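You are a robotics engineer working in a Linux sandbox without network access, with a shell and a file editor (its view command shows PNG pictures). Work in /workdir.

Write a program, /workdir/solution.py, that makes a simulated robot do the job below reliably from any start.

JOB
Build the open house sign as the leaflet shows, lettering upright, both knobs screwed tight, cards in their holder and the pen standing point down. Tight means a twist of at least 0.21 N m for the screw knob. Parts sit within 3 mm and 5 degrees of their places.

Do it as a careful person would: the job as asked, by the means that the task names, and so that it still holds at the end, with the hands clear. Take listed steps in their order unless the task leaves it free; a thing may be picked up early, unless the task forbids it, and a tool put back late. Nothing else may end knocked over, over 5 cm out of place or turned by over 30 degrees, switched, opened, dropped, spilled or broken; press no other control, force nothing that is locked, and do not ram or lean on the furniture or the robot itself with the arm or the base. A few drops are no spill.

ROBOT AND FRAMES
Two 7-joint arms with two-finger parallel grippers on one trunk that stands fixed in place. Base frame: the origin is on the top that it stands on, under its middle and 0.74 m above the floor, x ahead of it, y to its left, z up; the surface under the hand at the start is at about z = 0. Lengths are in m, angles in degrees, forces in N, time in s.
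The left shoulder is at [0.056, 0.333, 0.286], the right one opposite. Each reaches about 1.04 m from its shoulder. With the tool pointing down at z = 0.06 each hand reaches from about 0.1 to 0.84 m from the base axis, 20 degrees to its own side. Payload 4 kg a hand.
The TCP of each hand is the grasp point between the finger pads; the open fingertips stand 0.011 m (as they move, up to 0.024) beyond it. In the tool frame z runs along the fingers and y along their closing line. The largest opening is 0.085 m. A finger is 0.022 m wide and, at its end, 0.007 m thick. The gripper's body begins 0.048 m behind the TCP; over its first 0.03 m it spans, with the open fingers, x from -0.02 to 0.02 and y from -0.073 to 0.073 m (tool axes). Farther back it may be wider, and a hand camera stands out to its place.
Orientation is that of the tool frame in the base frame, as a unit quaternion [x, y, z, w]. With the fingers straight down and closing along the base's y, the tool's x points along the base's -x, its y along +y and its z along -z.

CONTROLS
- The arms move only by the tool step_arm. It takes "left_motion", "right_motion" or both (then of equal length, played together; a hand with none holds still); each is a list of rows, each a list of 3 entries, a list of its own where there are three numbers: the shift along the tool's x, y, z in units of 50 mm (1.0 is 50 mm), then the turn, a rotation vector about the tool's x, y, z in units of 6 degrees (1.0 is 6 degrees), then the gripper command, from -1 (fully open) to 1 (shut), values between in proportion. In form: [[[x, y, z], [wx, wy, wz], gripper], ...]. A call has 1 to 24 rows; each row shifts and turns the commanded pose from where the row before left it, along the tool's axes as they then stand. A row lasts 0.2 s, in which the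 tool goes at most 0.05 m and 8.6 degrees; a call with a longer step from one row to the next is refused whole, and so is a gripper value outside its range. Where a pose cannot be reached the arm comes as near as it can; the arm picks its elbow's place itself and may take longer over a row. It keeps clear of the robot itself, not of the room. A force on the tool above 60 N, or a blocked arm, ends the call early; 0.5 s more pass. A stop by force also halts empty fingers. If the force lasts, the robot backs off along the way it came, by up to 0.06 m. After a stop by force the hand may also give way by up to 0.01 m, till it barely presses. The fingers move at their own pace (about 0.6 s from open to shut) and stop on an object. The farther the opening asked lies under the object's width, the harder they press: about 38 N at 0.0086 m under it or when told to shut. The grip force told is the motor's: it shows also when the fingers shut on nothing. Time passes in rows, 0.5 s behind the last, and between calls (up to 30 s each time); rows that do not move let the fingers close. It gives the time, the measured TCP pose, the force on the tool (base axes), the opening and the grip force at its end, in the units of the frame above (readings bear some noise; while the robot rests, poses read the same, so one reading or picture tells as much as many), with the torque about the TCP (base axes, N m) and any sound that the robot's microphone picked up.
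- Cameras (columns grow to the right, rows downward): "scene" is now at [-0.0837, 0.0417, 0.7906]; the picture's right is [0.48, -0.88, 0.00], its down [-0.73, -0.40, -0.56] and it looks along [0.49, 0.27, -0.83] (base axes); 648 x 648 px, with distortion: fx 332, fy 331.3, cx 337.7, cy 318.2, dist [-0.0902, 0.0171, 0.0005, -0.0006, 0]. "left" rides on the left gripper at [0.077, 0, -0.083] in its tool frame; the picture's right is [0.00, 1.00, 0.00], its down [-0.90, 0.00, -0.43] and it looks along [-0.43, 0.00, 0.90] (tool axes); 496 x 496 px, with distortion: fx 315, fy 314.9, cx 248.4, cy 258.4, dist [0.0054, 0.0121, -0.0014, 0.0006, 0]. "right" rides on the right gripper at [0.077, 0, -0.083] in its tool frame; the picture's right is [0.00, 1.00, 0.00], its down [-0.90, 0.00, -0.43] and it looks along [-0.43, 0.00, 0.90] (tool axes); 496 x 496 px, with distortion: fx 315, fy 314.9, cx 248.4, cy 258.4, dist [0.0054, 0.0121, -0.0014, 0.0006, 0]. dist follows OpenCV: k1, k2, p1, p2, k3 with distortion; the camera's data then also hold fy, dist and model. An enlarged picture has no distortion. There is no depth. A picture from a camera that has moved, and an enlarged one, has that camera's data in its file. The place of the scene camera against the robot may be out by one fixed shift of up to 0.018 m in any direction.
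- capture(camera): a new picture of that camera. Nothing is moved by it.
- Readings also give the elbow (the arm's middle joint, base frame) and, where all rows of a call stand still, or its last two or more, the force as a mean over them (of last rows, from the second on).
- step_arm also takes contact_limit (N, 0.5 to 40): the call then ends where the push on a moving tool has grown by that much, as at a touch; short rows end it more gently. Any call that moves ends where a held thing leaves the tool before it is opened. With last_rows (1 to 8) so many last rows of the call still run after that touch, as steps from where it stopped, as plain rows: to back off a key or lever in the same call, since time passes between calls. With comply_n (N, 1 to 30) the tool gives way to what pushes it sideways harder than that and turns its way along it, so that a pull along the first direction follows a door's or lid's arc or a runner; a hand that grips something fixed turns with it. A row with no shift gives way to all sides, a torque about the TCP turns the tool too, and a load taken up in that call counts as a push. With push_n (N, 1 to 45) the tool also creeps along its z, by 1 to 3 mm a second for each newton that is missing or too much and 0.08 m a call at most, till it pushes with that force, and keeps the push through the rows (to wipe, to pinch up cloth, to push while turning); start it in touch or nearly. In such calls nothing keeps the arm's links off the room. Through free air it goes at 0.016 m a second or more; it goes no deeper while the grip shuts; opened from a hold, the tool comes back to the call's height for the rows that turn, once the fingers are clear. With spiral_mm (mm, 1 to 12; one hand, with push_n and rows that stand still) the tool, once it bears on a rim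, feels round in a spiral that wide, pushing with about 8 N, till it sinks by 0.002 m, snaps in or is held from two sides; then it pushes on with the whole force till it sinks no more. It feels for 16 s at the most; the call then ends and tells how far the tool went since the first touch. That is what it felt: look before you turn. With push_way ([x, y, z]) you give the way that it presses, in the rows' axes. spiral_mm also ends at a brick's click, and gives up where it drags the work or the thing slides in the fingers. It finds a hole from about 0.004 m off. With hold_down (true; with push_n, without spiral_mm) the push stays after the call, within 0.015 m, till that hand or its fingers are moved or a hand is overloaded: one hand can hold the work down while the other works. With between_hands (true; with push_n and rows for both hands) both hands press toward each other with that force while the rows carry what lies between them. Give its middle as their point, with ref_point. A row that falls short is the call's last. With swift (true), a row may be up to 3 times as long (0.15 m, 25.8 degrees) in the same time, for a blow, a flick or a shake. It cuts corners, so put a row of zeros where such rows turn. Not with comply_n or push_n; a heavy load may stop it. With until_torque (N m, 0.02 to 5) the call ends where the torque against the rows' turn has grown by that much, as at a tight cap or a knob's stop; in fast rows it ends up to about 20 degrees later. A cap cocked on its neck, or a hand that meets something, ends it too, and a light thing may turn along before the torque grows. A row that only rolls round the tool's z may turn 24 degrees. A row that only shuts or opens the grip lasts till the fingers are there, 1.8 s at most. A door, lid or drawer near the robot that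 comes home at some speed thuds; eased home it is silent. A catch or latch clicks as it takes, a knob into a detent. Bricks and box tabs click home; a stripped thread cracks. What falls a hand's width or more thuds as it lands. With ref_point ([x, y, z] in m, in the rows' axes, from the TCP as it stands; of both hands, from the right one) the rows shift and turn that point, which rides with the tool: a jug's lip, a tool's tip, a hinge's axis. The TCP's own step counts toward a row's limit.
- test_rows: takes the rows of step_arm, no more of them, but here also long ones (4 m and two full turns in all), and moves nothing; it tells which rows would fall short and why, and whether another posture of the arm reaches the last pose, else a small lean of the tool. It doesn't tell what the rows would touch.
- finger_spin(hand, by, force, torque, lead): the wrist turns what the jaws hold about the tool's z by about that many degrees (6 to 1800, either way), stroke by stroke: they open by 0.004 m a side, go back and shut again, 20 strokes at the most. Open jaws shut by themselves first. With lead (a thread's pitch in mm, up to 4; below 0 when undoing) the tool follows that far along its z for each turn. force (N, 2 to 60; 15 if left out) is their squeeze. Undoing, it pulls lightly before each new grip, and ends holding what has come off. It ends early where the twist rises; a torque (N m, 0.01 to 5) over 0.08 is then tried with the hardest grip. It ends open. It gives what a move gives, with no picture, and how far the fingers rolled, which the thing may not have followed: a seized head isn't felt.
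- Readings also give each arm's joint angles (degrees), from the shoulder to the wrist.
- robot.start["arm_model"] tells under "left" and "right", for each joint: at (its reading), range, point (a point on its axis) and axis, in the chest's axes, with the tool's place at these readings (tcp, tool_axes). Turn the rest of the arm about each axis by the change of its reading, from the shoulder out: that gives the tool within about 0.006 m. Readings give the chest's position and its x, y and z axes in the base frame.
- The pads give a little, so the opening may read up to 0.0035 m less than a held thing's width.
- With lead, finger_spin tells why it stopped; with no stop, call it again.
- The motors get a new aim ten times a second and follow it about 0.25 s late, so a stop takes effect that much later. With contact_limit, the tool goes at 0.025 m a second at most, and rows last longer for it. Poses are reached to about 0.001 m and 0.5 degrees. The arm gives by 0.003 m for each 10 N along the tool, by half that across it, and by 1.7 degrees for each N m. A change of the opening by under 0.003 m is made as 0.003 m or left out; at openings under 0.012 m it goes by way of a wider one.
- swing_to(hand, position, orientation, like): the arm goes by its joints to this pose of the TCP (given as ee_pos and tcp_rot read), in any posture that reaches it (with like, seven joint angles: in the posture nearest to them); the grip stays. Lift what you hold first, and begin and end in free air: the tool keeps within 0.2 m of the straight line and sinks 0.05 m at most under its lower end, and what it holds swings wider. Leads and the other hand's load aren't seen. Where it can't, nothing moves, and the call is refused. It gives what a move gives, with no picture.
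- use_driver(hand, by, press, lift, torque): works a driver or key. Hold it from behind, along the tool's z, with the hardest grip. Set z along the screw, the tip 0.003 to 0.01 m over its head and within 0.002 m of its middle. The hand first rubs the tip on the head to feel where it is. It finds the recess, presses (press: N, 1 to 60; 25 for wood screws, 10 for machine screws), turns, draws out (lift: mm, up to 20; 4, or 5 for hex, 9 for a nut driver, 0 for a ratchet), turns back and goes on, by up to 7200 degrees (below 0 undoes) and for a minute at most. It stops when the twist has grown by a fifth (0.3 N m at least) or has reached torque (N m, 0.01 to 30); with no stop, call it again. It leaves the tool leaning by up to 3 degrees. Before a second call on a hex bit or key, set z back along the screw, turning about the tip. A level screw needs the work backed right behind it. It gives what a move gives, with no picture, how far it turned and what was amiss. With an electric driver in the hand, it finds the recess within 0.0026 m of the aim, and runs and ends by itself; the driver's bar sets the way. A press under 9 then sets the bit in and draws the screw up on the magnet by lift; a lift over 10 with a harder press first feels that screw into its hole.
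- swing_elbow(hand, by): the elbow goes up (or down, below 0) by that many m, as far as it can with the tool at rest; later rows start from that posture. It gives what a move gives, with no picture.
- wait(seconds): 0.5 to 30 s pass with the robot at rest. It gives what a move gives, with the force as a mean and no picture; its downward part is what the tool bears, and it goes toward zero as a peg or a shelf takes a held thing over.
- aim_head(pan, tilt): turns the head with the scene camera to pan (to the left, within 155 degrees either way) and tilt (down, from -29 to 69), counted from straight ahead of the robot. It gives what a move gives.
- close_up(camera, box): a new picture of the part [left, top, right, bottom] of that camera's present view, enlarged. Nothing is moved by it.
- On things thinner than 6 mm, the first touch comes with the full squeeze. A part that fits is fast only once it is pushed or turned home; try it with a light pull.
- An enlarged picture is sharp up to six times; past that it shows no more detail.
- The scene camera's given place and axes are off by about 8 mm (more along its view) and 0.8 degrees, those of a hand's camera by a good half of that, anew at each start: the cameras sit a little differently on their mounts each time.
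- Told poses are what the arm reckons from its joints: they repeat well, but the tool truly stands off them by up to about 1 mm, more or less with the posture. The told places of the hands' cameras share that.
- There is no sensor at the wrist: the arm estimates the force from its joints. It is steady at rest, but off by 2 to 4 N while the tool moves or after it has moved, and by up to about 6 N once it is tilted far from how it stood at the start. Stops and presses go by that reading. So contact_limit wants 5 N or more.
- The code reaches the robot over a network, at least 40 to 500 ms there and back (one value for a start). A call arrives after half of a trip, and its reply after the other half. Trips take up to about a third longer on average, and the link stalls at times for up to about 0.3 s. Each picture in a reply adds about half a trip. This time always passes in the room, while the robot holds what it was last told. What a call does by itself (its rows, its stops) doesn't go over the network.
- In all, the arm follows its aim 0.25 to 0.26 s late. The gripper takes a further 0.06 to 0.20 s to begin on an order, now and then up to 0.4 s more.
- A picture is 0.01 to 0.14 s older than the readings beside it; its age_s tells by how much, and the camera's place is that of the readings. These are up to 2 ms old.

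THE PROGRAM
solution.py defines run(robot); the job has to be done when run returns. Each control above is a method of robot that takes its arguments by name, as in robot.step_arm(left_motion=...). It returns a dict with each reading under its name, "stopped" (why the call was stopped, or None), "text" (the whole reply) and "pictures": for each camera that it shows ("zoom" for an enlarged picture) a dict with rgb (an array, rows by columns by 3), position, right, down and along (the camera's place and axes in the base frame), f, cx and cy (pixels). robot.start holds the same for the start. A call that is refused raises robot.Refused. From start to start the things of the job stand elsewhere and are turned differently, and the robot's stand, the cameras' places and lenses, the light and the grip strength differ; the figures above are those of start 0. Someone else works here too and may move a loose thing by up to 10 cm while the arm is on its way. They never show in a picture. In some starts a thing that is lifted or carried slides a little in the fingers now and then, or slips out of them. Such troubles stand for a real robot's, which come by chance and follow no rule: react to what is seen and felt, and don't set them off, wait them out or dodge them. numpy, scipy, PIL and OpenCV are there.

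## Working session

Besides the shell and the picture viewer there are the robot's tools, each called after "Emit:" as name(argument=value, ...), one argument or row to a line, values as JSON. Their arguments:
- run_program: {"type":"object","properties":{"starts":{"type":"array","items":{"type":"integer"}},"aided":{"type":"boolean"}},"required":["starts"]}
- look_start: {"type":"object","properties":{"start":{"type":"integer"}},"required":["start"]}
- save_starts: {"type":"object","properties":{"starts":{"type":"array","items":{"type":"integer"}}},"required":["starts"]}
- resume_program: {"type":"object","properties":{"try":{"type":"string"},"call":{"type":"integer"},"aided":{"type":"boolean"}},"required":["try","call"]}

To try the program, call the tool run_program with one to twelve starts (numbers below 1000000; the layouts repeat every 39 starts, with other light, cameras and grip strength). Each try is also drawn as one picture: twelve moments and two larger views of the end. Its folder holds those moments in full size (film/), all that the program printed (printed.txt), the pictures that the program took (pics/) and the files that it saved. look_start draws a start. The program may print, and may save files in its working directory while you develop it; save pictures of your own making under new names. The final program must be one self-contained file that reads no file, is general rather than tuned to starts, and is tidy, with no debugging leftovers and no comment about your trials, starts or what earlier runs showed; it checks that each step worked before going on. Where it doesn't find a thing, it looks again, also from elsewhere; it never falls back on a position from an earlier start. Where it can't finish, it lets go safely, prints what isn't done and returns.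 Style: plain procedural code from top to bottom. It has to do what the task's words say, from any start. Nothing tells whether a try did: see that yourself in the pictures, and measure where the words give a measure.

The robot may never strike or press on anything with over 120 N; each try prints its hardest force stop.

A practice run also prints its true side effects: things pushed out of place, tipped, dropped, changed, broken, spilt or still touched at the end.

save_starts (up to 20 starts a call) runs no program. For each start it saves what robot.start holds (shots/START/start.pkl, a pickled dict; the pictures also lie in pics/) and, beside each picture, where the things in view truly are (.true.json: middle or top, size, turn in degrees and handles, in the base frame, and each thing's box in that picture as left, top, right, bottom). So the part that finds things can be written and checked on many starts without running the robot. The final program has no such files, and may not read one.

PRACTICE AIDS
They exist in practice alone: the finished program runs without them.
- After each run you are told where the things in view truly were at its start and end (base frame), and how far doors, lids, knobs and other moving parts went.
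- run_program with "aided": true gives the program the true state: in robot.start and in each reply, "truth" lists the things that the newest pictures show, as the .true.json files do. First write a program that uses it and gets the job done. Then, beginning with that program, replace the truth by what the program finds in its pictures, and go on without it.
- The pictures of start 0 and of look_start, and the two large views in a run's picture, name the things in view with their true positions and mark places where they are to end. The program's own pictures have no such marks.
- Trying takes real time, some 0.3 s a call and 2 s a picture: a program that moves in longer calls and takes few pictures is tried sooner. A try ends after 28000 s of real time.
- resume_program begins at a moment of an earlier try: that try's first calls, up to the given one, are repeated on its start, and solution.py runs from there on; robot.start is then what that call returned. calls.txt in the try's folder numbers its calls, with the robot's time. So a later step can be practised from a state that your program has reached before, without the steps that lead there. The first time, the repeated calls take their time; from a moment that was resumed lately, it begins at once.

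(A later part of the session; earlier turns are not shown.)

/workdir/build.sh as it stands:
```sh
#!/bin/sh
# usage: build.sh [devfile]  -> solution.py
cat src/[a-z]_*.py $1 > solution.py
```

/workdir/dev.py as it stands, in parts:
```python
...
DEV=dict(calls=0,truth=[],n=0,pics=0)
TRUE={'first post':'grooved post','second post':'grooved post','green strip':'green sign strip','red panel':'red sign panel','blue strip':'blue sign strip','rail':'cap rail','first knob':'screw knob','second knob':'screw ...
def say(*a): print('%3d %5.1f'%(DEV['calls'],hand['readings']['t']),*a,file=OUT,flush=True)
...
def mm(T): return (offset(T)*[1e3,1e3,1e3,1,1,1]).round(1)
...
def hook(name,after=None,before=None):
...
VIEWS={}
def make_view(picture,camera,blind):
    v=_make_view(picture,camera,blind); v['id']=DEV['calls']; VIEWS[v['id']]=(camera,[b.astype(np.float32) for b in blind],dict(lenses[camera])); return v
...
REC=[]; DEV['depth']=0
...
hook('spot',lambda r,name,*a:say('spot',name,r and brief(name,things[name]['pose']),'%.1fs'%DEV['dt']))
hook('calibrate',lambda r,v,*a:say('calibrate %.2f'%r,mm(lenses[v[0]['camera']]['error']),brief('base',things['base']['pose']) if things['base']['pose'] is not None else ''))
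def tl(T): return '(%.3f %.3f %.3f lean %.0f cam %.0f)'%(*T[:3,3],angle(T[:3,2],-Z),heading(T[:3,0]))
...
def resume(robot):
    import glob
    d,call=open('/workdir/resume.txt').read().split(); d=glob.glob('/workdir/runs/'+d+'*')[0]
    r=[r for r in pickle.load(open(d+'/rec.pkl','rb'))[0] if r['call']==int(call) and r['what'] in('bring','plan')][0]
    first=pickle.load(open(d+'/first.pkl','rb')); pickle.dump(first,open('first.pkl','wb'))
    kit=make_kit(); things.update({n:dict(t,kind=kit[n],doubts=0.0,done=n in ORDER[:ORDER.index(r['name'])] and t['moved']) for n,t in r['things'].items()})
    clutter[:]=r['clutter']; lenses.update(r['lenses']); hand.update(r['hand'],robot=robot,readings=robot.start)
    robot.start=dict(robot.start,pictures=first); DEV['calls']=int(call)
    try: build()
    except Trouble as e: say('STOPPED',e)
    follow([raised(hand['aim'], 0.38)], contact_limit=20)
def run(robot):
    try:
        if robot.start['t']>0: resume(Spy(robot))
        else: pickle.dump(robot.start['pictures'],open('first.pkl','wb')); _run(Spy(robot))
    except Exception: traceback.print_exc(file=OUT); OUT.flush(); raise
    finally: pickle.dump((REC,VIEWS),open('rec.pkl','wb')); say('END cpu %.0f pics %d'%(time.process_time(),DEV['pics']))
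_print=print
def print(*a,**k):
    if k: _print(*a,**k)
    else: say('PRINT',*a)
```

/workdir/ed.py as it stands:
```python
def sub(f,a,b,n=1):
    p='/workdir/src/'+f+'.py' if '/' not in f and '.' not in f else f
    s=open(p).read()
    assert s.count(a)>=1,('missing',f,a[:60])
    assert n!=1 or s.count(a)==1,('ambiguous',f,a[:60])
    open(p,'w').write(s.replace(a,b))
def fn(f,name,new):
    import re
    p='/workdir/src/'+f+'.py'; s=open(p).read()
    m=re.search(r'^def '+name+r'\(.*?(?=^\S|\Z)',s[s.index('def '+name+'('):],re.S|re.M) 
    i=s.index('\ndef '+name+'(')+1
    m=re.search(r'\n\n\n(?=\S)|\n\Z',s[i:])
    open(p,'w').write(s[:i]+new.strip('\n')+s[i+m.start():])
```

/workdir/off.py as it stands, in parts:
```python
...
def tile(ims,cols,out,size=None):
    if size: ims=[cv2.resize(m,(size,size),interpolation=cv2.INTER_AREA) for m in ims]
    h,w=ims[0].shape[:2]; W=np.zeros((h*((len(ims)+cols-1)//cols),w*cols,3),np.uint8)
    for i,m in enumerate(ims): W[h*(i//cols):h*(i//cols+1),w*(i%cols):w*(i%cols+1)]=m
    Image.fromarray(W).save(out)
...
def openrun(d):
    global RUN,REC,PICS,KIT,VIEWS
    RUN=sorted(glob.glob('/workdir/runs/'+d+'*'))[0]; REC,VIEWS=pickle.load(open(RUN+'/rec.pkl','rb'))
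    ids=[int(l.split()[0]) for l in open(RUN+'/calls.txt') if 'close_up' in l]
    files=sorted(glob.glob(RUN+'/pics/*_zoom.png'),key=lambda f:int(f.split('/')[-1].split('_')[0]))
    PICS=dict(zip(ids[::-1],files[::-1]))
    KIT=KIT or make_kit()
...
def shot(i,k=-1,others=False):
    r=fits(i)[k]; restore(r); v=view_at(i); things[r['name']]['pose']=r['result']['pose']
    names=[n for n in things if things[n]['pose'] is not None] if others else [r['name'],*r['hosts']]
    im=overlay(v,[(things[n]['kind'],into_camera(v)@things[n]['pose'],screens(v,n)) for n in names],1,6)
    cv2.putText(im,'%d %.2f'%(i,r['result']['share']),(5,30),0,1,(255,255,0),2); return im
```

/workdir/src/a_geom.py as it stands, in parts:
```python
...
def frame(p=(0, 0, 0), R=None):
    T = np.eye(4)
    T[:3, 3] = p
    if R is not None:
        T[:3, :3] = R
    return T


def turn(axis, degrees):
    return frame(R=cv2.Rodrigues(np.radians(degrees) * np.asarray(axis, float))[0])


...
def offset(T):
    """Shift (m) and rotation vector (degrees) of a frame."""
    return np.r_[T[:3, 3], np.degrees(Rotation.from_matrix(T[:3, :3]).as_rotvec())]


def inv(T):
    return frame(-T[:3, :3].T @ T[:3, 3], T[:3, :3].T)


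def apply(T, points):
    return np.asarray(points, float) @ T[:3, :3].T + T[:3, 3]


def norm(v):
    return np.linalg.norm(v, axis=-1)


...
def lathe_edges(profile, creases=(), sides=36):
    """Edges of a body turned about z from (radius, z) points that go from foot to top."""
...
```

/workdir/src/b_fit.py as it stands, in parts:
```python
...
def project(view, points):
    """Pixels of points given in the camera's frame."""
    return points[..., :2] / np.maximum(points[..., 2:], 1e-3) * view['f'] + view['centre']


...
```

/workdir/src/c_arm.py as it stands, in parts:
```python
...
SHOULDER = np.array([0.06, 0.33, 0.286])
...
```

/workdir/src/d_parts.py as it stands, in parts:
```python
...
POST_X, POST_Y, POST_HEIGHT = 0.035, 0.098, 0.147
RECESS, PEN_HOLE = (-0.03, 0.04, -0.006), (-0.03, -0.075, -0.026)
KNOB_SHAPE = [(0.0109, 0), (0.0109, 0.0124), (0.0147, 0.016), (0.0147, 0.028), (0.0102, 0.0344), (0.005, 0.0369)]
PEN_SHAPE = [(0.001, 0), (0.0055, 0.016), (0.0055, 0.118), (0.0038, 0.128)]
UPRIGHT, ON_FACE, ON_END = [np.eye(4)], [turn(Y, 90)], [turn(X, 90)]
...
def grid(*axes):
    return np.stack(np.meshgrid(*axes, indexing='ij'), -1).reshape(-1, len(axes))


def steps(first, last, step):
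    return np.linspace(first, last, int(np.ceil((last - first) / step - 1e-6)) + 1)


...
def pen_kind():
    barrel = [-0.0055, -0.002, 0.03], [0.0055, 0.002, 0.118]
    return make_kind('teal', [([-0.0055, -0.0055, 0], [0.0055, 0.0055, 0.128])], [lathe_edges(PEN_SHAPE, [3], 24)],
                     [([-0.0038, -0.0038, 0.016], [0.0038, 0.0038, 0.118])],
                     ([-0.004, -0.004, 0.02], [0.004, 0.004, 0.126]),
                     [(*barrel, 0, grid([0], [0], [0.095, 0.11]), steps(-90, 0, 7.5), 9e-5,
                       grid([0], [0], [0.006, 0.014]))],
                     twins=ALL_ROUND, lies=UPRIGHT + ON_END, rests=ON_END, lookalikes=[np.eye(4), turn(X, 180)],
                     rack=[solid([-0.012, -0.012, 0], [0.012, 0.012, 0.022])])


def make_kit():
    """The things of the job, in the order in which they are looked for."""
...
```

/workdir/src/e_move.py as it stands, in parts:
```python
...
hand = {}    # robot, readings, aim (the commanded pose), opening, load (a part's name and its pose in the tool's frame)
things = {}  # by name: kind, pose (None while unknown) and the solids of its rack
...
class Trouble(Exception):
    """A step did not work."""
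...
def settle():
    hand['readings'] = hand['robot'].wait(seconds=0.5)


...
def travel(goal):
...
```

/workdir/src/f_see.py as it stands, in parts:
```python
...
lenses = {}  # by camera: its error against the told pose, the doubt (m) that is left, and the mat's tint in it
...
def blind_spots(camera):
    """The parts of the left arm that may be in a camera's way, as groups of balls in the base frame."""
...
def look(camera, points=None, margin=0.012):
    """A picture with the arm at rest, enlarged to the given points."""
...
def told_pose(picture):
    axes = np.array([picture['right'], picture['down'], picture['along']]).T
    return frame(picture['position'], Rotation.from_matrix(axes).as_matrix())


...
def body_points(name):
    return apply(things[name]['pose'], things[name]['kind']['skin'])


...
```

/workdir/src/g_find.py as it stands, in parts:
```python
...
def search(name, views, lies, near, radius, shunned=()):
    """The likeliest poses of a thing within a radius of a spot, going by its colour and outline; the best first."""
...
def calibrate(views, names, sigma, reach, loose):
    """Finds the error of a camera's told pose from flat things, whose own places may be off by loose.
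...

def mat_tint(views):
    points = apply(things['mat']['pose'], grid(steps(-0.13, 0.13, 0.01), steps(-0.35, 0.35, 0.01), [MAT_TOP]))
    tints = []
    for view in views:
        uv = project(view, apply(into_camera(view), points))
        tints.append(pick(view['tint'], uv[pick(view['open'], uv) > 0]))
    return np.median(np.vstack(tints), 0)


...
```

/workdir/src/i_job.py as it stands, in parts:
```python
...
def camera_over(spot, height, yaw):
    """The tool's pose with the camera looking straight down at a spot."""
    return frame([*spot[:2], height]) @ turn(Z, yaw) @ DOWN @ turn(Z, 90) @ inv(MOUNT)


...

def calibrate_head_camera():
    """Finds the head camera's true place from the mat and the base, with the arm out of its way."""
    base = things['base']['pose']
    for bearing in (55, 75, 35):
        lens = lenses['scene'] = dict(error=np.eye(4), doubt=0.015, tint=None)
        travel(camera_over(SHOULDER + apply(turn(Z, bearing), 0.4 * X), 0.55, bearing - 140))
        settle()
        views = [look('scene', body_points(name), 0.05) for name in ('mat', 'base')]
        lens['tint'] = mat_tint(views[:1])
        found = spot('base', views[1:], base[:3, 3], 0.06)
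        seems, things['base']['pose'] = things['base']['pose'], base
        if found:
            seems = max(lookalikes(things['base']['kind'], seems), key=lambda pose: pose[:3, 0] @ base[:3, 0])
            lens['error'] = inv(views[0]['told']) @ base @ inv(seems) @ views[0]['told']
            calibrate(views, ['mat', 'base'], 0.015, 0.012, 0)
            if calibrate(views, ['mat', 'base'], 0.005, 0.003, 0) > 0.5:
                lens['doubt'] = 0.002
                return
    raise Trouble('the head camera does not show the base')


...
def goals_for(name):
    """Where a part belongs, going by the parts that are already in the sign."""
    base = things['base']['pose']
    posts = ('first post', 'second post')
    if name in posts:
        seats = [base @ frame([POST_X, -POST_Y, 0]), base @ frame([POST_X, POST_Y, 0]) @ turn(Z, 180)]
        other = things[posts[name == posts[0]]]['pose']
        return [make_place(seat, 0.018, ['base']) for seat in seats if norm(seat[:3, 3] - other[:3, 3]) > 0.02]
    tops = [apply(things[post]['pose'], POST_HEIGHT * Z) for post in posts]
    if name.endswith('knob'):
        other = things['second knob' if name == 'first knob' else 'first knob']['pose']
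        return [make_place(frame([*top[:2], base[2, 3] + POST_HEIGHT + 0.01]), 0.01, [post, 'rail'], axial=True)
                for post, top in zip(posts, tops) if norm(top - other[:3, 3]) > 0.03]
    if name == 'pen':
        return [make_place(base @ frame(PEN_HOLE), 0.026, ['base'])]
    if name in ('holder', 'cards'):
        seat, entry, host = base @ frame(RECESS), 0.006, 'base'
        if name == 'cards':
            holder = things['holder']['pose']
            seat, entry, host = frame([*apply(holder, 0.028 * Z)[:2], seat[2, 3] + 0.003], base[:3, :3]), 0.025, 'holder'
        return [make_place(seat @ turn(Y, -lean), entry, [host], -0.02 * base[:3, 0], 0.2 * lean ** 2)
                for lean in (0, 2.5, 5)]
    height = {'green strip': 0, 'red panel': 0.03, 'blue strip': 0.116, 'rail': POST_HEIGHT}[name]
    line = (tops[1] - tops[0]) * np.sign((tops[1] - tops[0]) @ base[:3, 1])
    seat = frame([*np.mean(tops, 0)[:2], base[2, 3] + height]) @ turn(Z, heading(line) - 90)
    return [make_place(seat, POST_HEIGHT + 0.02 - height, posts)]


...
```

View /workdir/a.png

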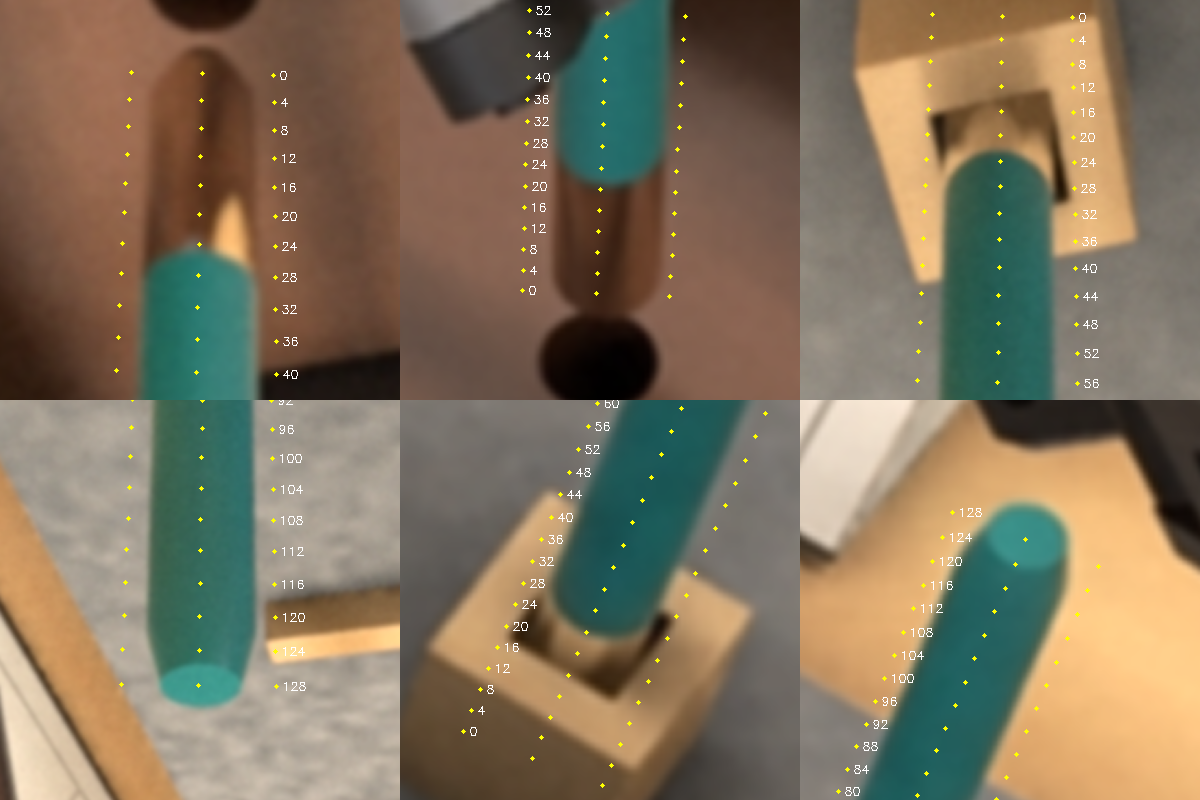

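```bash
cd /workdir && ls runs/020_start7 && cat runs/020_start7/printed.txt | head -5; cat > e1.py <<'E'
exec(open('ed.py').read())
sub('d_parts',"RECESS, PEN_HOLE = (-0.03, 0.04, -0.006), (-0.03, -0.075, -0.026)","RECESS, PEN_HOLE = (-0.03, 0.04, -0.007), (-0.03, -0.075, -0.018)")
sub('d_parts',"PEN_SHAPE = [(0.001, 0), (0.0055, 0.016), (0.0055, 0.118), (0.0038, 0.128)]","PEN_SHAPE = [(0.0035, 0), (0.0055, 0.003), (0.0055, 0.028), (0.0055, 0.12), (0.004, 0.128)]")
sub('d_parts',"lathe_edges(PEN_SHAPE, [3], 24)","lathe_edges(PEN_SHAPE, [2, 4], 24)")
sub('d_parts',"[([-0.0038, -0.0038, 0.016], [0.0038, 0.0038, 0.118])],\n                     ([-0.004, -0.004, 0.02], [0.004, 0.004, 0.126]),","[([-0.0038, -0.0038, 0.003], [0.0038, 0.0038, 0.12])],\n                     ([-0.004, -0.004, 0.028], [0.004, 0.004, 0.126]),")
sub('i_job',"frame(PEN_HOLE), 0.026,","frame(PEN_HOLE), 0.018,")
sub('i_job',"base @ frame(RECESS), 0.006, 'base'","base @ frame(RECESS), 0.007, 'base'")
sub('i_job',"seat[2, 3] + 0.003], base[:3, :3]), 0.025, 'holder'","seat[2, 3] + 0.004], base[:3, :3]), 0.024, 'holder'")
sub('dev.py',"""    finally: pickle.dump""","""    finally:
        T={}
        for cam in ('left','scene'):
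            for t in robot.capture(camera=cam).get('truth',[]): T[t['name'],tuple(t['centre'])]=t
        pickle.dump(list(T.values()),open('end.pkl','wb'))
        pickle.dump""")
E
python e1.py; ./build.sh dev.py; cat > sm.py <<'E'
# summary of runs: python sm.py 021 [022 ...] or a range 021-032
import sys,glob,pickle,re,numpy as np
ids=[]
for a in sys.argv[1:]:
    ids+=['%03d'%i for i in range(int(a.split('-')[0]),int(a.split('-')[-1])+1)]
for i in ids:
  for d in glob.glob('/workdir/runs/'+i+'_*'):
    try: L=open(d+'/log.txt').read().split('\n')
    except OSError: print(d,'no log'); continue
    out=[]
    for l in L:
        if re.search('TROUBLE|Stopped|STOPPED|SOUND|REFUSED|Error|stop: (?!step_arm contact|finger_spin the twist)|Traceback|PRINT (?!.*trying again)',l): out.append('    '+re.sub(r' +',' ',l)[:150])
    picks=sum('grip 0.000' in l for l in L); low=sum('lowered' in l for l in L)
    verdict=''
    try:
        T=pickle.load(open(d+'/end.pkl','rb')); B=[np.array(t['centre']) for t in T if t['name']=='sign base'][0]*[1,1,0]
        G={'grooved post':[(.035,-.098,.109),(.035,.098,.109)],'green sign strip':[(.035,0,.049)],'red sign panel':[(.035,0,.107)],'blue sign strip':[(.035,0,.165)],'cap rail':[(.035,0,.186)],'screw knob':[(.035,-.098,.21),(.035,.098,.21)],'card holder':[(-.03,.04,.041)],'business card pack':[(-.03,.04,.057)],'guest pen':[(-.03,-.075,.08)]}
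        bad=[];worst=0;wt=0
        for n,gs in G.items():
            for g in gs:
                c=[t for t in T if t['name']==n]
                if not c: bad.append(n+'?'); continue
                t=min(c,key=lambda t:np.linalg.norm(t['centre']-B-g)); e=np.linalg.norm(t['centre']-B-g)*1e3
                a=max(t['tilt'],0 if n in('screw knob','guest pen') else abs((t['yaw']+180)%180-90))
                if e>3 or a>5: bad.append('%s %.0fmm %.0fdeg'%(n,e,a))
                else: worst=max(worst,e); wt=max(wt,a)
        verdict=('OK' if not bad else 'BAD '+'; '.join(bad[:4]))+' worst %.1fmm %.0fdeg'%(worst,wt)
    except Exception as e: verdict='(no truth)'
    print(d.split('/')[-1],[l for l in L if 'END' in l],'picks',picks,'lowerings',low,verdict)
    print('\n'.join(out[:7]+['    ... %d more'%(len(out)-8)]*(len(out)>8)+out[7:][-1:]))
E
```

```text
calls.txt
film
film.png
first.pkl
log.txt
pics
printed.txt
rec.pkl
solution.py
```

Emit:
run_program(
  starts=[0,3,4,6],
  aided=true,
)

```text
start 0: the program ran to its end; ended at 421 s after 288 calls; force stops 0; side effects: none; picture: runs/021_start0/film.png
truly, at the start (base frame, m): grooved post middle [0.405, 0.69, 0.101], turned -90.0 degrees; grooved post middle [0.405, 0.6, 0.101], turned 90.0 degrees; green sign strip middle [0.275, 0.645, 0.023], turned -90.0 degrees; red sign panel middle [0.34, 0.645, 0.051], turned -90.0 degrees; blue sign strip middle [0.21, 0.645, 0.023], turned -90.0 degrees; cap rail middle [0.38, 0.39, 0.025], turned -90.0 degrees; card holder middle [0.152, 0.119, 0.02], turned 154.0 degrees; business card pack middle [0.378, 0.061, 0.034], turned -50.0 degrees; guest pen middle [0.375, 0.155, 0.072], turned -90.0 degrees; screw knob middle [0.292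, 0.249, 0.023], turned 74.0 degrees; screw knob middle [0.382, 0.207, 0.023], turned 139.0 degrees; studio microphone middle [0.4, -0.188, 0.069], turned -90.0 degrees; white lead middle [0.312, -0.203, 0.003]; blue lead middle [0.246, -0.203, 0.003]; sign base middle [0.245, 0.39, 0.021], turned -90.0 degrees; red lead middle [0.18, -0.203, 0.003]
truly, at the end (base frame, m): grooved post middle [0.28, 0.488, 0.109], turned -91.0 degrees; grooved post middle [0.28, 0.292, 0.109], turned 90.0 degrees; green sign strip middle [0.28, 0.39, 0.049], turned -90.0 degrees; red sign panel middle [0.279, 0.39, 0.107], turned -90.0 degrees; blue sign strip middle [0.279, 0.39, 0.165], turned -90.0 degrees; cap rail middle [0.28, 0.39, 0.187], turned -90.0 degrees; card holder middle [0.152, 0.119, 0.02], turned 154.0 degrees; business card pack middle [0.378, 0.061, 0.034], turned -50.0 degrees; guest pen middle [0.375, 0.155, 0.072], turned -90.0 degrees; screw knob middle [0.292, 0.249, 0.023], turned 74.0 degrees; screw knob middle [0.215, 0.18, 0.027], turned 6.0 degrees; desk camera middle [0.4, -0.313, 0.051], turned -90.0 degrees; studio microphone middle [0.4, -0.188, 0.069], turned -90.0 degrees; white plug middle [0.329, -0.322, 0.006], turned -180.0 degrees; white plug middle [0.295, -0.322, 0.006], turned 180.0 degrees; blue plug middle [0.263, -0.322, 0.006], turned 180.0 degrees

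start 3: the program ran to its end; ended at 70 s after 38 calls; force stops 0; side effects: none; picture: runs/021_start3/film.png
truly, at the start (base frame, m): grooved post middle [0.455, 0.64, 0.101], turned -90.0 degrees; grooved post middle [0.455, 0.55, 0.101], turned 90.0 degrees; green sign strip middle [0.325, 0.595, 0.023], turned -90.0 degrees; red sign panel middle [0.39, 0.595, 0.051], turned -90.0 degrees; blue sign strip middle [0.26, 0.595, 0.023], turned -90.0 degrees; cap rail middle [0.43, 0.34, 0.025], turned -90.0 degrees; card holder middle [0.277, 0.015, 0.022], turned -126.0 degrees; business card pack middle [0.447, 0.035, 0.034], turned 104.0 degrees; guest pen middle [0.425, 0.105, 0.072], turned -90.0 degrees; screw knob middle [0.188, 0.127, 0.015], turned -44.0 degrees; screw knob middle [0.482, 0.233, 0.023], turned -170.0 degrees; sign leaflet middle [0.622, 0.286, 0.133], turned -88.0 degrees; sign base middle [0.295, 0.34, 0.021], turned -90.0 degrees; sign parts board middle [0.355, 0.34, 0.017], turned -90.0 degrees; studio microphone middle [0.45, -0.238, 0.069], turned -90.0 degrees
truly, at the end (base frame, m): grooved post middle [0.455, 0.64, 0.101], turned -90.0 degrees; grooved post middle [0.455, 0.55, 0.101], turned 90.0 degrees; green sign strip middle [0.325, 0.595, 0.023], turned -90.0 degrees; red sign panel middle [0.39, 0.595, 0.051], turned -90.0 degrees; blue sign strip middle [0.26, 0.595, 0.023], turned -90.0 degrees; cap rail middle [0.43, 0.34, 0.025], turned -90.0 degrees; card holder middle [0.277, 0.015, 0.022], turned -126.0 degrees; business card pack middle [0.447, 0.035, 0.034], turned 104.0 degrees; guest pen middle [0.425, 0.105, 0.072], turned -90.0 degrees; screw knob middle [0.188, 0.127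, 0.015], turned -44.0 degrees; screw knob middle [0.482, 0.233, 0.023], turned -170.0 degrees; studio microphone middle [0.45, -0.238, 0.069], turned -90.0 degrees; desk camera middle [0.45, -0.363, 0.051], turned -90.0 degrees; white lead middle [0.362, -0.253, 0.003]; white plug middle [0.345, -0.372, 0.006], turned 180.0 degrees; white plug middle [0.379, -0.372, 0.006], turned -180.0 degrees

start 4: the program ran to its end; ended at 1121 s after 469 calls; force stops 0; side effects: none; picture: runs/021_start4/film.png
truly, at the start (base frame, m): grooved post middle [0.455, 0.64, 0.101], turned -90.0 degrees; grooved post middle [0.455, 0.55, 0.101], turned 90.0 degrees; green sign strip middle [0.325, 0.595, 0.023], turned -90.0 degrees; red sign panel middle [0.39, 0.595, 0.051], turned -90.0 degrees; blue sign strip middle [0.26, 0.595, 0.023], turned -90.0 degrees; cap rail middle [0.43, 0.34, 0.025], turned -90.0 degrees; card holder middle [0.238, 0.043, 0.022], turned -131.0 degrees; business card pack middle [0.466, 0.027, 0.034], turned -49.0 degrees; guest pen middle [0.425, 0.105, 0.072], turned -90.0 degrees; screw knob middle [0.172, 0.173, 0.015], turned 166.0 degrees; screw knob middle [0.476, 0.182, 0.023], turned -132.0 degrees; sign parts board middle [0.355, 0.34, 0.017], turned -90.0 degrees; sign base middle [0.295, 0.34, 0.021], turned -90.0 degrees; sign leaflet middle [0.635, 0.248, 0.133], turned -94.0 degrees; studio microphone middle [0.45, -0.238, 0.069], turned -90.0 degrees; white lead middle [0.362, -0.253, 0.003]
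truly, at the end (base frame, m): grooved post middle [0.33, 0.438, 0.109], turned -93.0 degrees; grooved post middle [0.33, 0.242, 0.109], turned 86.0 degrees; green sign strip middle [0.33, 0.34, 0.049], turned -90.0 degrees; red sign panel middle [0.33, 0.34, 0.107], turned -90.0 degrees; blue sign strip middle [0.33, 0.34, 0.165], turned -90.0 degrees; cap rail middle [0.33, 0.341, 0.187], turned -90.0 degrees; card holder middle [0.265, 0.38, 0.041], turned 90.0 degrees; business card pack middle [0.266, 0.381, 0.057], turned -89.0 degrees; guest pen middle [0.264, 0.264, 0.08], turned 150.0 degrees; screw knob middle [0.33, 0.242, 0.21], turned -125.0 degrees; screw knob middle [0.33, 0.438, 0.21], turned 29.0 degrees; studio microphone middle [0.45, -0.238, 0.069], turned -90.0 degrees; desk camera middle [0.45, -0.363, 0.051], turned -90.0 degrees; sign base middle [0.295, 0.34, 0.021], turned -90.0 degrees; white lead middle [0.362, -0.253, 0.003]; white plug middle [0.345, -0.372, 0.006], turned 180.0 degrees

start 6: the program ran to its end; ended at 1366 s after 502 calls; force stops 0; side effects: none; picture: runs/021_start6/film.png
truly, at the start (base frame, m): grooved post middle [0.455, 0.74, 0.101], turned -90.0 degrees; grooved post middle [0.455, 0.65, 0.101], turned 90.0 degrees; green sign strip middle [0.325, 0.695, 0.023], turned -90.0 degrees; red sign panel middle [0.39, 0.695, 0.051], turned -90.0 degrees; blue sign strip middle [0.26, 0.695, 0.023], turned -90.0 degrees; cap rail middle [0.43, 0.44, 0.025], turned -90.0 degrees; card holder middle [0.231, 0.179, 0.022], turned -108.0 degrees; business card pack middle [0.39, 0.129, 0.034], turned 49.0 degrees; guest pen middle [0.425, 0.205, 0.072], turned -90.0 degrees; screw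 knob middle [0.305, 0.167, 0.023], turned 175.0 degrees; screw knob middle [0.386, 0.238, 0.023], turned 146.0 degrees; studio microphone middle [0.45, -0.138, 0.069], turned -90.0 degrees; white lead middle [0.362, -0.153, 0.003]; blue lead middle [0.296, -0.153, 0.003]; red lead middle [0.23, -0.153, 0.003]; desk camera middle [0.45, -0.262, 0.051], turned -90.0 degrees
truly, at the end (base frame, m): grooved post middle [0.33, 0.538, 0.109], turned -93.0 degrees; grooved post middle [0.33, 0.342, 0.109], turned 87.0 degrees; green sign strip middle [0.33, 0.439, 0.049], turned -90.0 degrees; red sign panel middle [0.33, 0.44, 0.107], turned -90.0 degrees; blue sign strip middle [0.329, 0.44, 0.165], turned -90.0 degrees; cap rail middle [0.329, 0.44, 0.187], turned -90.0 degrees; card holder middle [0.265, 0.48, 0.041], turned 90.0 degrees; business card pack middle [0.266, 0.48, 0.057], turned -90.0 degrees; guest pen middle [0.265, 0.365, 0.08], turned -22.0 degrees; screw knob middle [0.33, 0.538, 0.21], turned 5.0 degrees; screw knob middle [0.33, 0.342, 0.21], turned 30.0 degrees; desk camera middle [0.45, -0.262, 0.051], turned -90.0 degrees; sign base middle [0.295, 0.44, 0.021], turned -90.0 degrees; white plug middle [0.345, -0.272, 0.006], turned 180.0 degrees; white plug middle [0.379, -0.272, 0.006], turned -180.0 degrees; blue plug middle [0.313, -0.272, 0.006], turned -180.0 degrees
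```

```bash
cd /workdir; python sm.py 21-24
```

```text
021_start6 ['500 1364.9 END cpu 68 pics 119'] picks 15 lowerings 18 OK worst 1.4mm 3deg

021_start3 [' 36  69.4 END cpu 9 pics 12'] picks 0 lowerings 0 (no truth)
     35 67.3 PRINT Stopped: the head camera does not show the base. Not in place: first post, second post, green strip, red panel, blue strip, rail, first
021_start0 ['286 420.4 END cpu 47 pics 77'] picks 7 lowerings 8 (no truth)
     37 70.5 TROUBLE in plan_move : there is no way to grip the first knob
     44 81.5 TROUBLE in plan_move : there is no way to grip the first knob
     46 89.5 PRINT The first knob is left lying until there is more room.
    276 395.0 TROUBLE in plan_move : there is no way to grip the first knob
    283 405.5 TROUBLE in plan_move : there is no way to grip the first knob
    285 413.0 PRINT Stopped: there is no way to grip the first knob. Not in place: first knob, second knob, holder, cards, pen.
021_start4 ['467 1120.0 END cpu 66 pics 111'] picks 15 lowerings 15 OK worst 1.4mm 4deg
```

```bash
cd /workdir && for d in runs/021_*; do echo $d $(stat -c '%y' $d/first.pkl $d/log.txt $d/film.png $d/solution.py | cut -c12-19); done; for d in runs/018_* runs/020_* runs/016_*; do echo $d $(stat -c '%y' $d/first.pkl $d/log.txt $d/film.png $d/solution.py| cut -c12-19); done; ls -l --time-style=full-iso runs/021_start4/pics/*.png | awk '{print substr($7,1,8), $9}' | awk 'NR%8==0' | cut -d/ -f1,4 | tr '\n' ' '; nproc; top -bn1 | head -12
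```

```text
runs/021_start0 10:22:12 10:34:36 00:00:00 10:22:11
runs/021_start3 10:22:06 10:24:14 00:00:00 10:22:05
runs/021_start4 10:22:12 10:54:06 00:00:00 10:22:11
runs/021_start6 10:22:12 10:58:54 00:00:00 10:22:11
runs/018_start7 09:21:51 09:36:26 00:00:00 09:21:49
runs/020_start7 09:59:26 10:18:22 00:00:00 09:50:45
runs/016_start7 08:57:59 08:55:59 00:00:00 08:43:16
00:00:00 runs/025_zoom.png 00:00:00 runs/060_zoom.png 00:00:00 runs/111_zoom.png 00:00:00 runs/145_zoom.png 00:00:00 runs/178_zoom.png 00:00:00 runs/219_zoom.png 00:00:00 runs/242_zoom.png 00:00:00 runs/273_zoom.png 00:00:00 runs/305_zoom.png 00:00:00 runs/344_zoom.png 00:00:00 runs/392_zoom.png 00:00:00 runs/434_zoom.png 00:00:00 runs/476_zoom.png 00:00:00 runs/508_zoom.png 2
top - 11:00:04 up  4:15,  0 users,  load average: 0.00, 0.02, 0.03
Tasks: 81 total, 1 running, 80 sleep, 0 d-sleep, 0 stopped, 0 zombie
%Cpu(s):  2.3 us,  0.0 sy,  0.0 ni, 95.3 id,  2.3 wa,  0.0 hi,  0.0 si,  0.0 st 
MiB Mem :   3984.7 total,   3681.5 free,    337.5 used,    179.4 buff/cache     
MiB Swap:      0.0 total,      0.0 free,      0.0 used.   3647.2 avail Mem 

  PID USER      PR  NI    VIRT    RES    SHR S  %CPU  %MEM     TIME+ COMMAND
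    1 root      10 -10   65444  13192   9888 S   0.0   0.3   0:38.58 process_a+
    2 root      20   0       0      0      0 S   0.0   0.0   0:00.00 kthreadd
    3 root      20   0       0      0      0 S   0.0   0.0   0:00.00 pool_work+
    4 root       0 -20       0      0      0 I   0.0   0.0   0:00.00 kworker/R+
    5 root       0 -20       0      0      0 I   0.0   0.0   0:00.00 kworker/R+
```

```bash
cd /workdir
./lg 021_start3 20 | cut -c1-150; ./lg 021_start0 26 46 | cut -c1-150; cat > t1.py <<'E'
exec(open('off.py').read())
openrun('021_start3')
ids=[i for i in VIEWS if VIEWS[i][0]=='scene']
ims=[cv2.resize(np.array(Image.open(PICS[i]).convert('RGB')),(400,400)) for i in ids[:4]]
openrun('021_start0')
r=[r for r in REC if r['what']=='fit' and r['name']=='first knob' and len(r['views'])==2][0]
ims+=[cv2.resize(shot(i,others=True),(400,400)) for i in r['views']]
tile(ims,3,'a.png')
E
python t1.py
```

```text
 21  48.6 calibrate 0.90 [ 5.4 -0.7  3.6 -0.2 -0.4 -0.4] (0.2947 0.3400 0.0210 y90.1 t0.0) err[-0.3 -0.   0. ] T[y-90 t0]
 21  48.6 calibrate 0.91 [ 5.3 -0.7  3.6 -0.2 -0.4 -0.4] (0.2947 0.3400 0.0210 y90.1 t0.0) err[-0.3 -0.   0. ] T[y-90 t0]
 26  56.1    fit base pic 26 n 18 sh 0.40 p 0.63 (0.2987 0.3426 0.0210 y86.7 t0.0) 
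 26  56.1 spot base (0.2987 0.3426 0.0210 y86.7 t0.0) 0.7s
 26  56.1 calibrate 0.40 [16.9 -8.8 -0.9 -0.6 -1.2 -2.7] (0.2947 0.3400 0.0210 y90.1 t0.0)
 26  56.1 calibrate 0.40 [15.3 -9.9 -1.2 -0.7 -1.2 -2.7] (0.2947 0.3400 0.0210 y90.1 t0.0)
 31  62.2    fit base pic 31 n 18 sh 0.40 p 0.64 (0.2988 0.3428 0.0210 y86.6 t0.0) 
 31  62.2 spot base (0.2988 0.3428 0.0210 y86.6 t0.0) 0.6s
 31  62.2 calibrate 0.41 [16.7 -5.9  2.2 -0.4 -1.2 -2.8] (0.2947 0.3400 0.0210 y90.1 t0.0)
 31  62.2 calibrate 0.41 [15.6 -7.3  2.  -0.5 -1.2 -2.7] (0.2947 0.3400 0.0210 y90.1 t0.0)
 35  67.3    fit base pic 35 n 18 sh 0.40 p 0.59 (0.2990 0.3430 0.0210 y86.5 t0.0) 
 35  67.3 spot base (0.2990 0.3430 0.0210 y86.5 t0.0) 0.6s
 35  67.3 calibrate 0.41 [16.7 -5.6  0.5 -0.4 -1.3 -2.8] (0.2947 0.3400 0.0210 y90.1 t0.0)
 35  67.3 calibrate 0.41 [15.1 -7.1 -0.2 -0.5 -1.1 -2.9] (0.2947 0.3400 0.0210 y90.1 t0.0)
 35  67.3 PRINT Stopped: the head camera does not show the base. Not in place: first post, second post, green strip, red panel, blue strip, rail, firs
 36  69.4 END cpu 9 pics 12
 30  58.9    fit base pic 30 n 18 sh 0.49 p 0.50 (0.2430 0.3861 0.0210 y87.4 t0.0) 
 30  58.9 spot base (0.2430 0.3861 0.0210 y87.4 t0.0) 0.5s
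 30  58.9 calibrate 0.84 [  6.1  -2.8 -10.6   0.3  -0.4   0.5] (0.2447 0.3895 0.0210 y90.0 t0.0)
 30  58.9 calibrate 0.84 [  4.7  -3.4 -10.6   0.3  -0.3   0.5] (0.2447 0.3895 0.0210 y90.0 t0.0)
 30  58.9 === bring first knob
 37  70.5    fit first knob pic 36 n 1 sh 0.52 p 0.92 (0.2920 0.2481 0.0250 y-0.9 t125.5) err[ 0.  -0.9  2. ] T[y74 t90] 
 37  70.5    fit first knob pic 36 n 6 sh 0.66 p 0.92 (0.2914 0.2486 0.0240 y-16.9 t98.1) err[-0.6 -0.4  1. ] T[y74 t90] 
 37  70.5    fit first knob pic 36 n 10 sh 0.77 p 0.93 (0.2916 0.2485 0.0236 y-16.0 t90.0) err[-0.4 -0.5  0.6] T[y74 t90] 
 37  70.5    fit first knob pic 36 n 1 sh 0.77 p 0.93 (0.2916 0.2485 0.0236 y-16.0 t89.9) err[-0.4 -0.5  0.6] T[y74 t90] 
 37  70.5    fit first knob pic 36 n 1 sh 0.71 p 0.93 (0.2912 0.2486 0.0227 y-16.1 t90.0) err[-0.8 -0.4 -0.3] T[y74 t90] 
 37  70.5 TROUBLE in plan_move : there is no way to grip the first knob
 39  78.6 PRINT there is no way to grip the first knob; trying again
 44  81.5    fit first knob pic 43 n 1 sh 0.79 p 0.92 (0.2916 0.2485 0.0239 y-15.7 t89.6) err[-0.4 -0.5  0.9] T[y74 t90] 
 44  81.5    fit first knob pic 43 n 6 sh 0.79 p 0.93 (0.2916 0.2485 0.0238 y-15.7 t89.6) err[-0.4 -0.5  0.8] T[y74 t90] 
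 44  81.5    fit first knob pic 43 n 10 sh 0.79 p 0.93 (0.2916 0.2485 0.0238 y-15.6 t89.6) err[-0.4 -0.5  0.8] T[y74 t90] 
 44  81.5    fit first knob pic 43 n 1 sh 0.78 p 0.93 (0.2916 0.2485 0.0239 y-15.7 t89.5) err[-0.4 -0.5  0.9] T[y74 t90] 
 44  81.5    fit first knob pic 43 n 1 sh 0.70 p 0.93 (0.2911 0.2485 0.0227 y-16.2 t90.0) err[-0.9 -0.5 -0.3] T[y74 t90] 
 44  81.5 TROUBLE in plan_move : there is no way to grip the first knob
 46  89.5 PRINT The first knob is left lying until there is more room.
 46  89.5 === bring second knob
```

View /workdir/a.png

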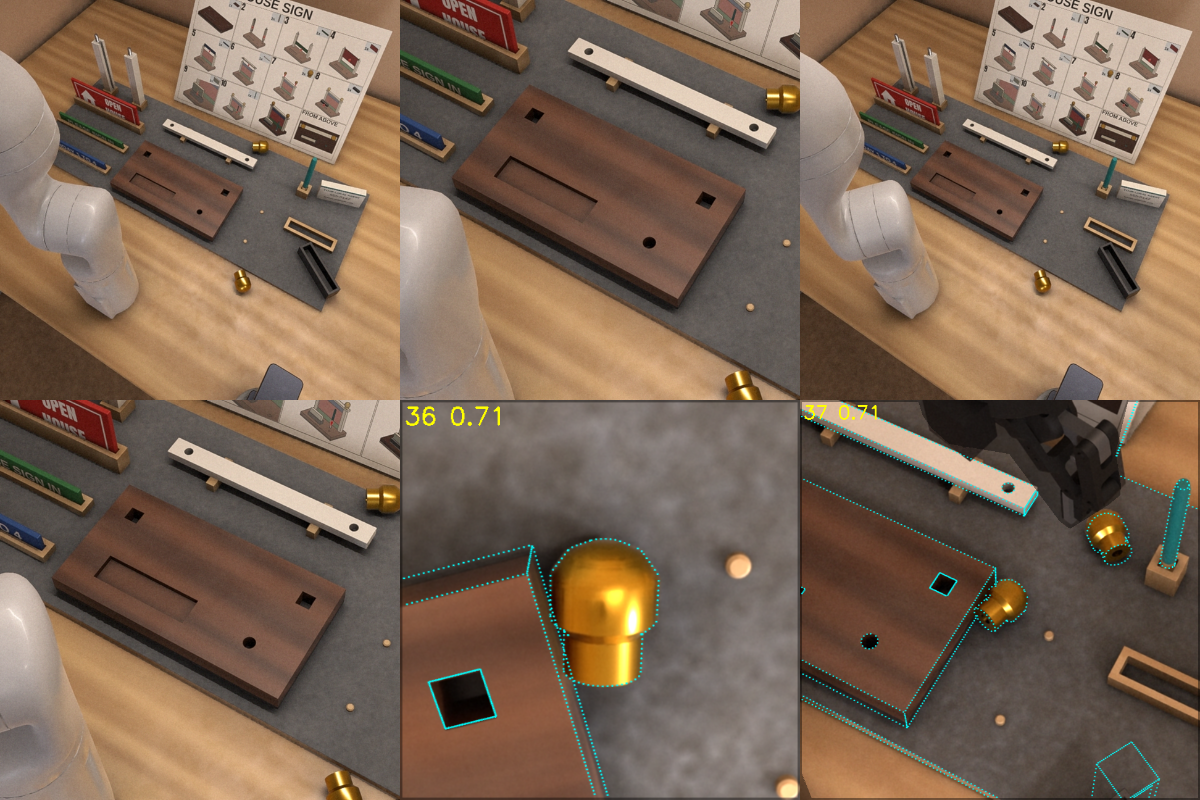

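```bash
cd /workdir && cat > e1.py <<'E'
exec(open('ed.py').read())
fn('i_job','calibrate_head_camera','''
def calibrate_head_camera():
    """Finds the head camera's true place from the mat and the base, with the arm out of its way."""
    for bearing in (55, 75, 35):
        lenses['scene'] = dict(error=np.eye(4), doubt=0.015, tint=None)
        travel(camera_over(SHOULDER + apply(turn(Z, bearing), 0.4 * X), 0.55, bearing - 140))
        settle()
        if calibrate_from_afar([look('scene', body_points(name), 0.05) for name in ('mat', 'base')]):
            return
    raise Trouble('the head camera does not show the base')
''')
sub('g_find',"def mat_tint(views):",'''def calibrate_from_afar(views):
    """Calibrates a camera that may be far off, from a picture of the mat and one of the base. Tells if that worked."""
    lens, trials = lenses[views[0]['camera']], []
    for shift in grid(*[steps(-0.03, 0.03, 0.01)] * 2, [0]):
        lens['error'] = frame(shift)
        trials.append((calibrate(views[1:], ['base'], 0.01, 0.009, 0), lens['error']))
    lens['error'] = max(trials, key=lambda trial: trial[0])[1]
    calibrate(views, ['mat', 'base'], 0.015, 0.008, 0)
    lens.update(doubt=0.002, tint=mat_tint(views[:1]))
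    return calibrate(views, ['mat', 'base'], 0.005, 0.003, 0) > 0.55


def mat_tint(views):''')
sub('dev.py',"hook('calibrate',lambda r,v,*a:say(","hook('calibrate',lambda r,v,*a:len(v)==1 or say(")
E
python e1.py; cat > t2.py <<'E'
exec(open('off.py').read())
kit=make_kit()
import resource
for n in range(39):
    s=pickle.load(open('shots/%d/start.pkl'%n,'rb')); p=s['pictures']['scene']
    T={t['name']:t for f in glob.glob('shots/%d/pics/*.true.json'%n) for t in (lambda j:j if isinstance(j,list) else j.get('things'))(json.load(open(f)))}
    B=np.array(T['guest pen']['centre'])+[-0.13,0.235,0] if 'sign base' not in T else np.array(T['sign base']['centre'])
    things.clear(); things.update({k:dict(kind=v,pose=None,rack=[]) for k,v in kit.items()})
    things['base']['pose']=frame([B[0],B[1],0.034]); things['mat']['pose']=frame([B[0]+.06,B[1],0])
    lenses['scene']=dict(error=np.eye(4),doubt=0.015,tint=None); hand['readings']=s
    views=[]
    for name in ('mat','base'):
        uv=project(dict(f=p['f'],centre=np.array([p['cx'],p['cy']])),apply(inv(told_pose(p)),body_points(name)))
        lo,hi=uv.min(0)-20,uv.max(0)+20; size=(hi-lo).max(); c=(lo+hi-size)/2; k=648/size
        K=np.array([[p['f'],0,p['cx']],[0,p['fy'],p['cy']],[0,0,1]]); K2=np.array([[p['f']*k,0,(p['cx']-c[0])*k],[0,p['f']*k,(p['cy']-c[1])*k],[0,0,1]])
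        m=cv2.initUndistortRectifyMap(K,np.array(p['dist']),None,K2,(648,648),cv2.CV_32FC1)
        views.append(make_view(dict(p,rgb=cv2.remap(p['rgb'],*m,cv2.INTER_CUBIC),f=K2[0,0],cx=K2[0,2],cy=K2[1,2]),'scene',blind_spots('scene')))
    t=time.time(); ok=calibrate_from_afar(views)
    print(n,ok,'%.2f'%calibrate(views,['mat','base'],0.001,0.001,0),(offset(lenses['scene']['error'])*[1e3,1e3,1e3,1,1,1]).round(0),'%.1fs'%(time.time()-t),end=' | ')
E
python t2.py
```

```text
0 True 0.66 [  6.  -6. -13.   0.  -0.   1.] 0.9s | 1 False 0.45 [-15.  -2.  -1.  -1.   1.  -1.] 0.9s | 2 True 0.63 [  6.   6. -17.   1.  -0.  -0.] 1.2s | 3 True 0.62 [-4. -2. 10. -0.  0.  1.] 1.2s | 4 True 0.64 [ 9.  6. -4. -0.  1. -0.] 1.2s | 5 True 0.66 [-0. -1. 10.  1. -1. -0.] 1.1s | 6 False 0.43 [ -2. -22.  26.  -0.   1.  -0.] 0.9s | 7 True 0.60 [-1.  3. -1. -0.  0.  0.] 1.0s | 8 True 0.67 [ 7.  8. -5.  0.  2.  1.] 1.2s | 9 True 0.68 [-8.  8.  7. -1. -0.  0.] 1.0s | 10 True 0.62 [-19.   4.  17.   1.   1.  -0.] 1.0s | 11 True 0.75 [-10.  14.   9.   0.  -0.  -0.] 1.1s | 12 True 0.63 [ 23.  -2. -22.   0.   0.   1.] 1.2s | 13 True 0.58 [-38.  16.  -7.  -0.   1.  -1.] 1.2s | 14 True 0.72 [ -3.  14. -15.   1.   0.  -0.] 0.9s | 15 True 0.58 [11. 10.  7. -0.  0.  0.] 0.9s | 16 True 0.64 [-18.   7.   1.  -0.   0.  -0.] 0.9s | 17 True 0.56 [ 17.  24. -11.   1.  -1.  -0.] 1.2s | 18 True 0.59 [-22.  -3.  -5.  -0.   1.  -1.] 1.1s | 19 True 0.59 [ 8. -6.  2. -0.  1.  0.] 1.1s | 20 True 0.59 [15. 17. -5.  0.  0. -0.] 0.9s | 21 True 0.67 [-9.  2. -0. -1. -0.  0.] 0.9s | 22 False 0.44 [-31.  17.  -9.   0.   1.  -0.] 0.9s | 23 True 0.70 [-19. -10.   3.   0.   1.  -0.] 1.2s | 24 True 0.64 [-0.  9. -5.  0.  0.  0.] 1.2s | 25 True 0.59 [-18.   6.  -6.  -0.   1.  -0.] 1.0s | 26 True 0.74 [-0.  9. -9. -0.  1. -0.] 1.0s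 | 27 True 0.61 [ -4.  10. -10.   1.   0.   0.] 1.0s | 28 True 0.73 [ -4. -12.   2.  -0.   1.  -0.] 1.1s | 29 True 0.67 [ 5.  6. -6. -0.  1.  0.] 1.3s | 30 True 0.71 [-11.  14.  -8.   0.   0.   0.] 1.2s | 31 False 0.51 [ -7.   0. -15.  -1.  -0.  -0.] 0.9s | 32 False 0.55 [ 25.  -2. -13.   0.  -1.   0.] 1.2s | 33 True 0.59 [13.  5.  6.  1.  1.  0.] 0.9s | 34 True 0.66 [-14.   1. -21.  -0.   1.  -0.] 1.0s | 35 True 0.65 [-8.  4. -5.  0.  1. -0.] 1.0s | 36 True 0.63 [-15.  -2.  -0.   0.   0.  -0.] 0.9s | 37 True 0.76 [ 5. -2.  9.  0.  0. -0.] 1.0s | 38 True 0.65 [ 6. -3. 10.  0.  1. -1.] 1.0s | 
```

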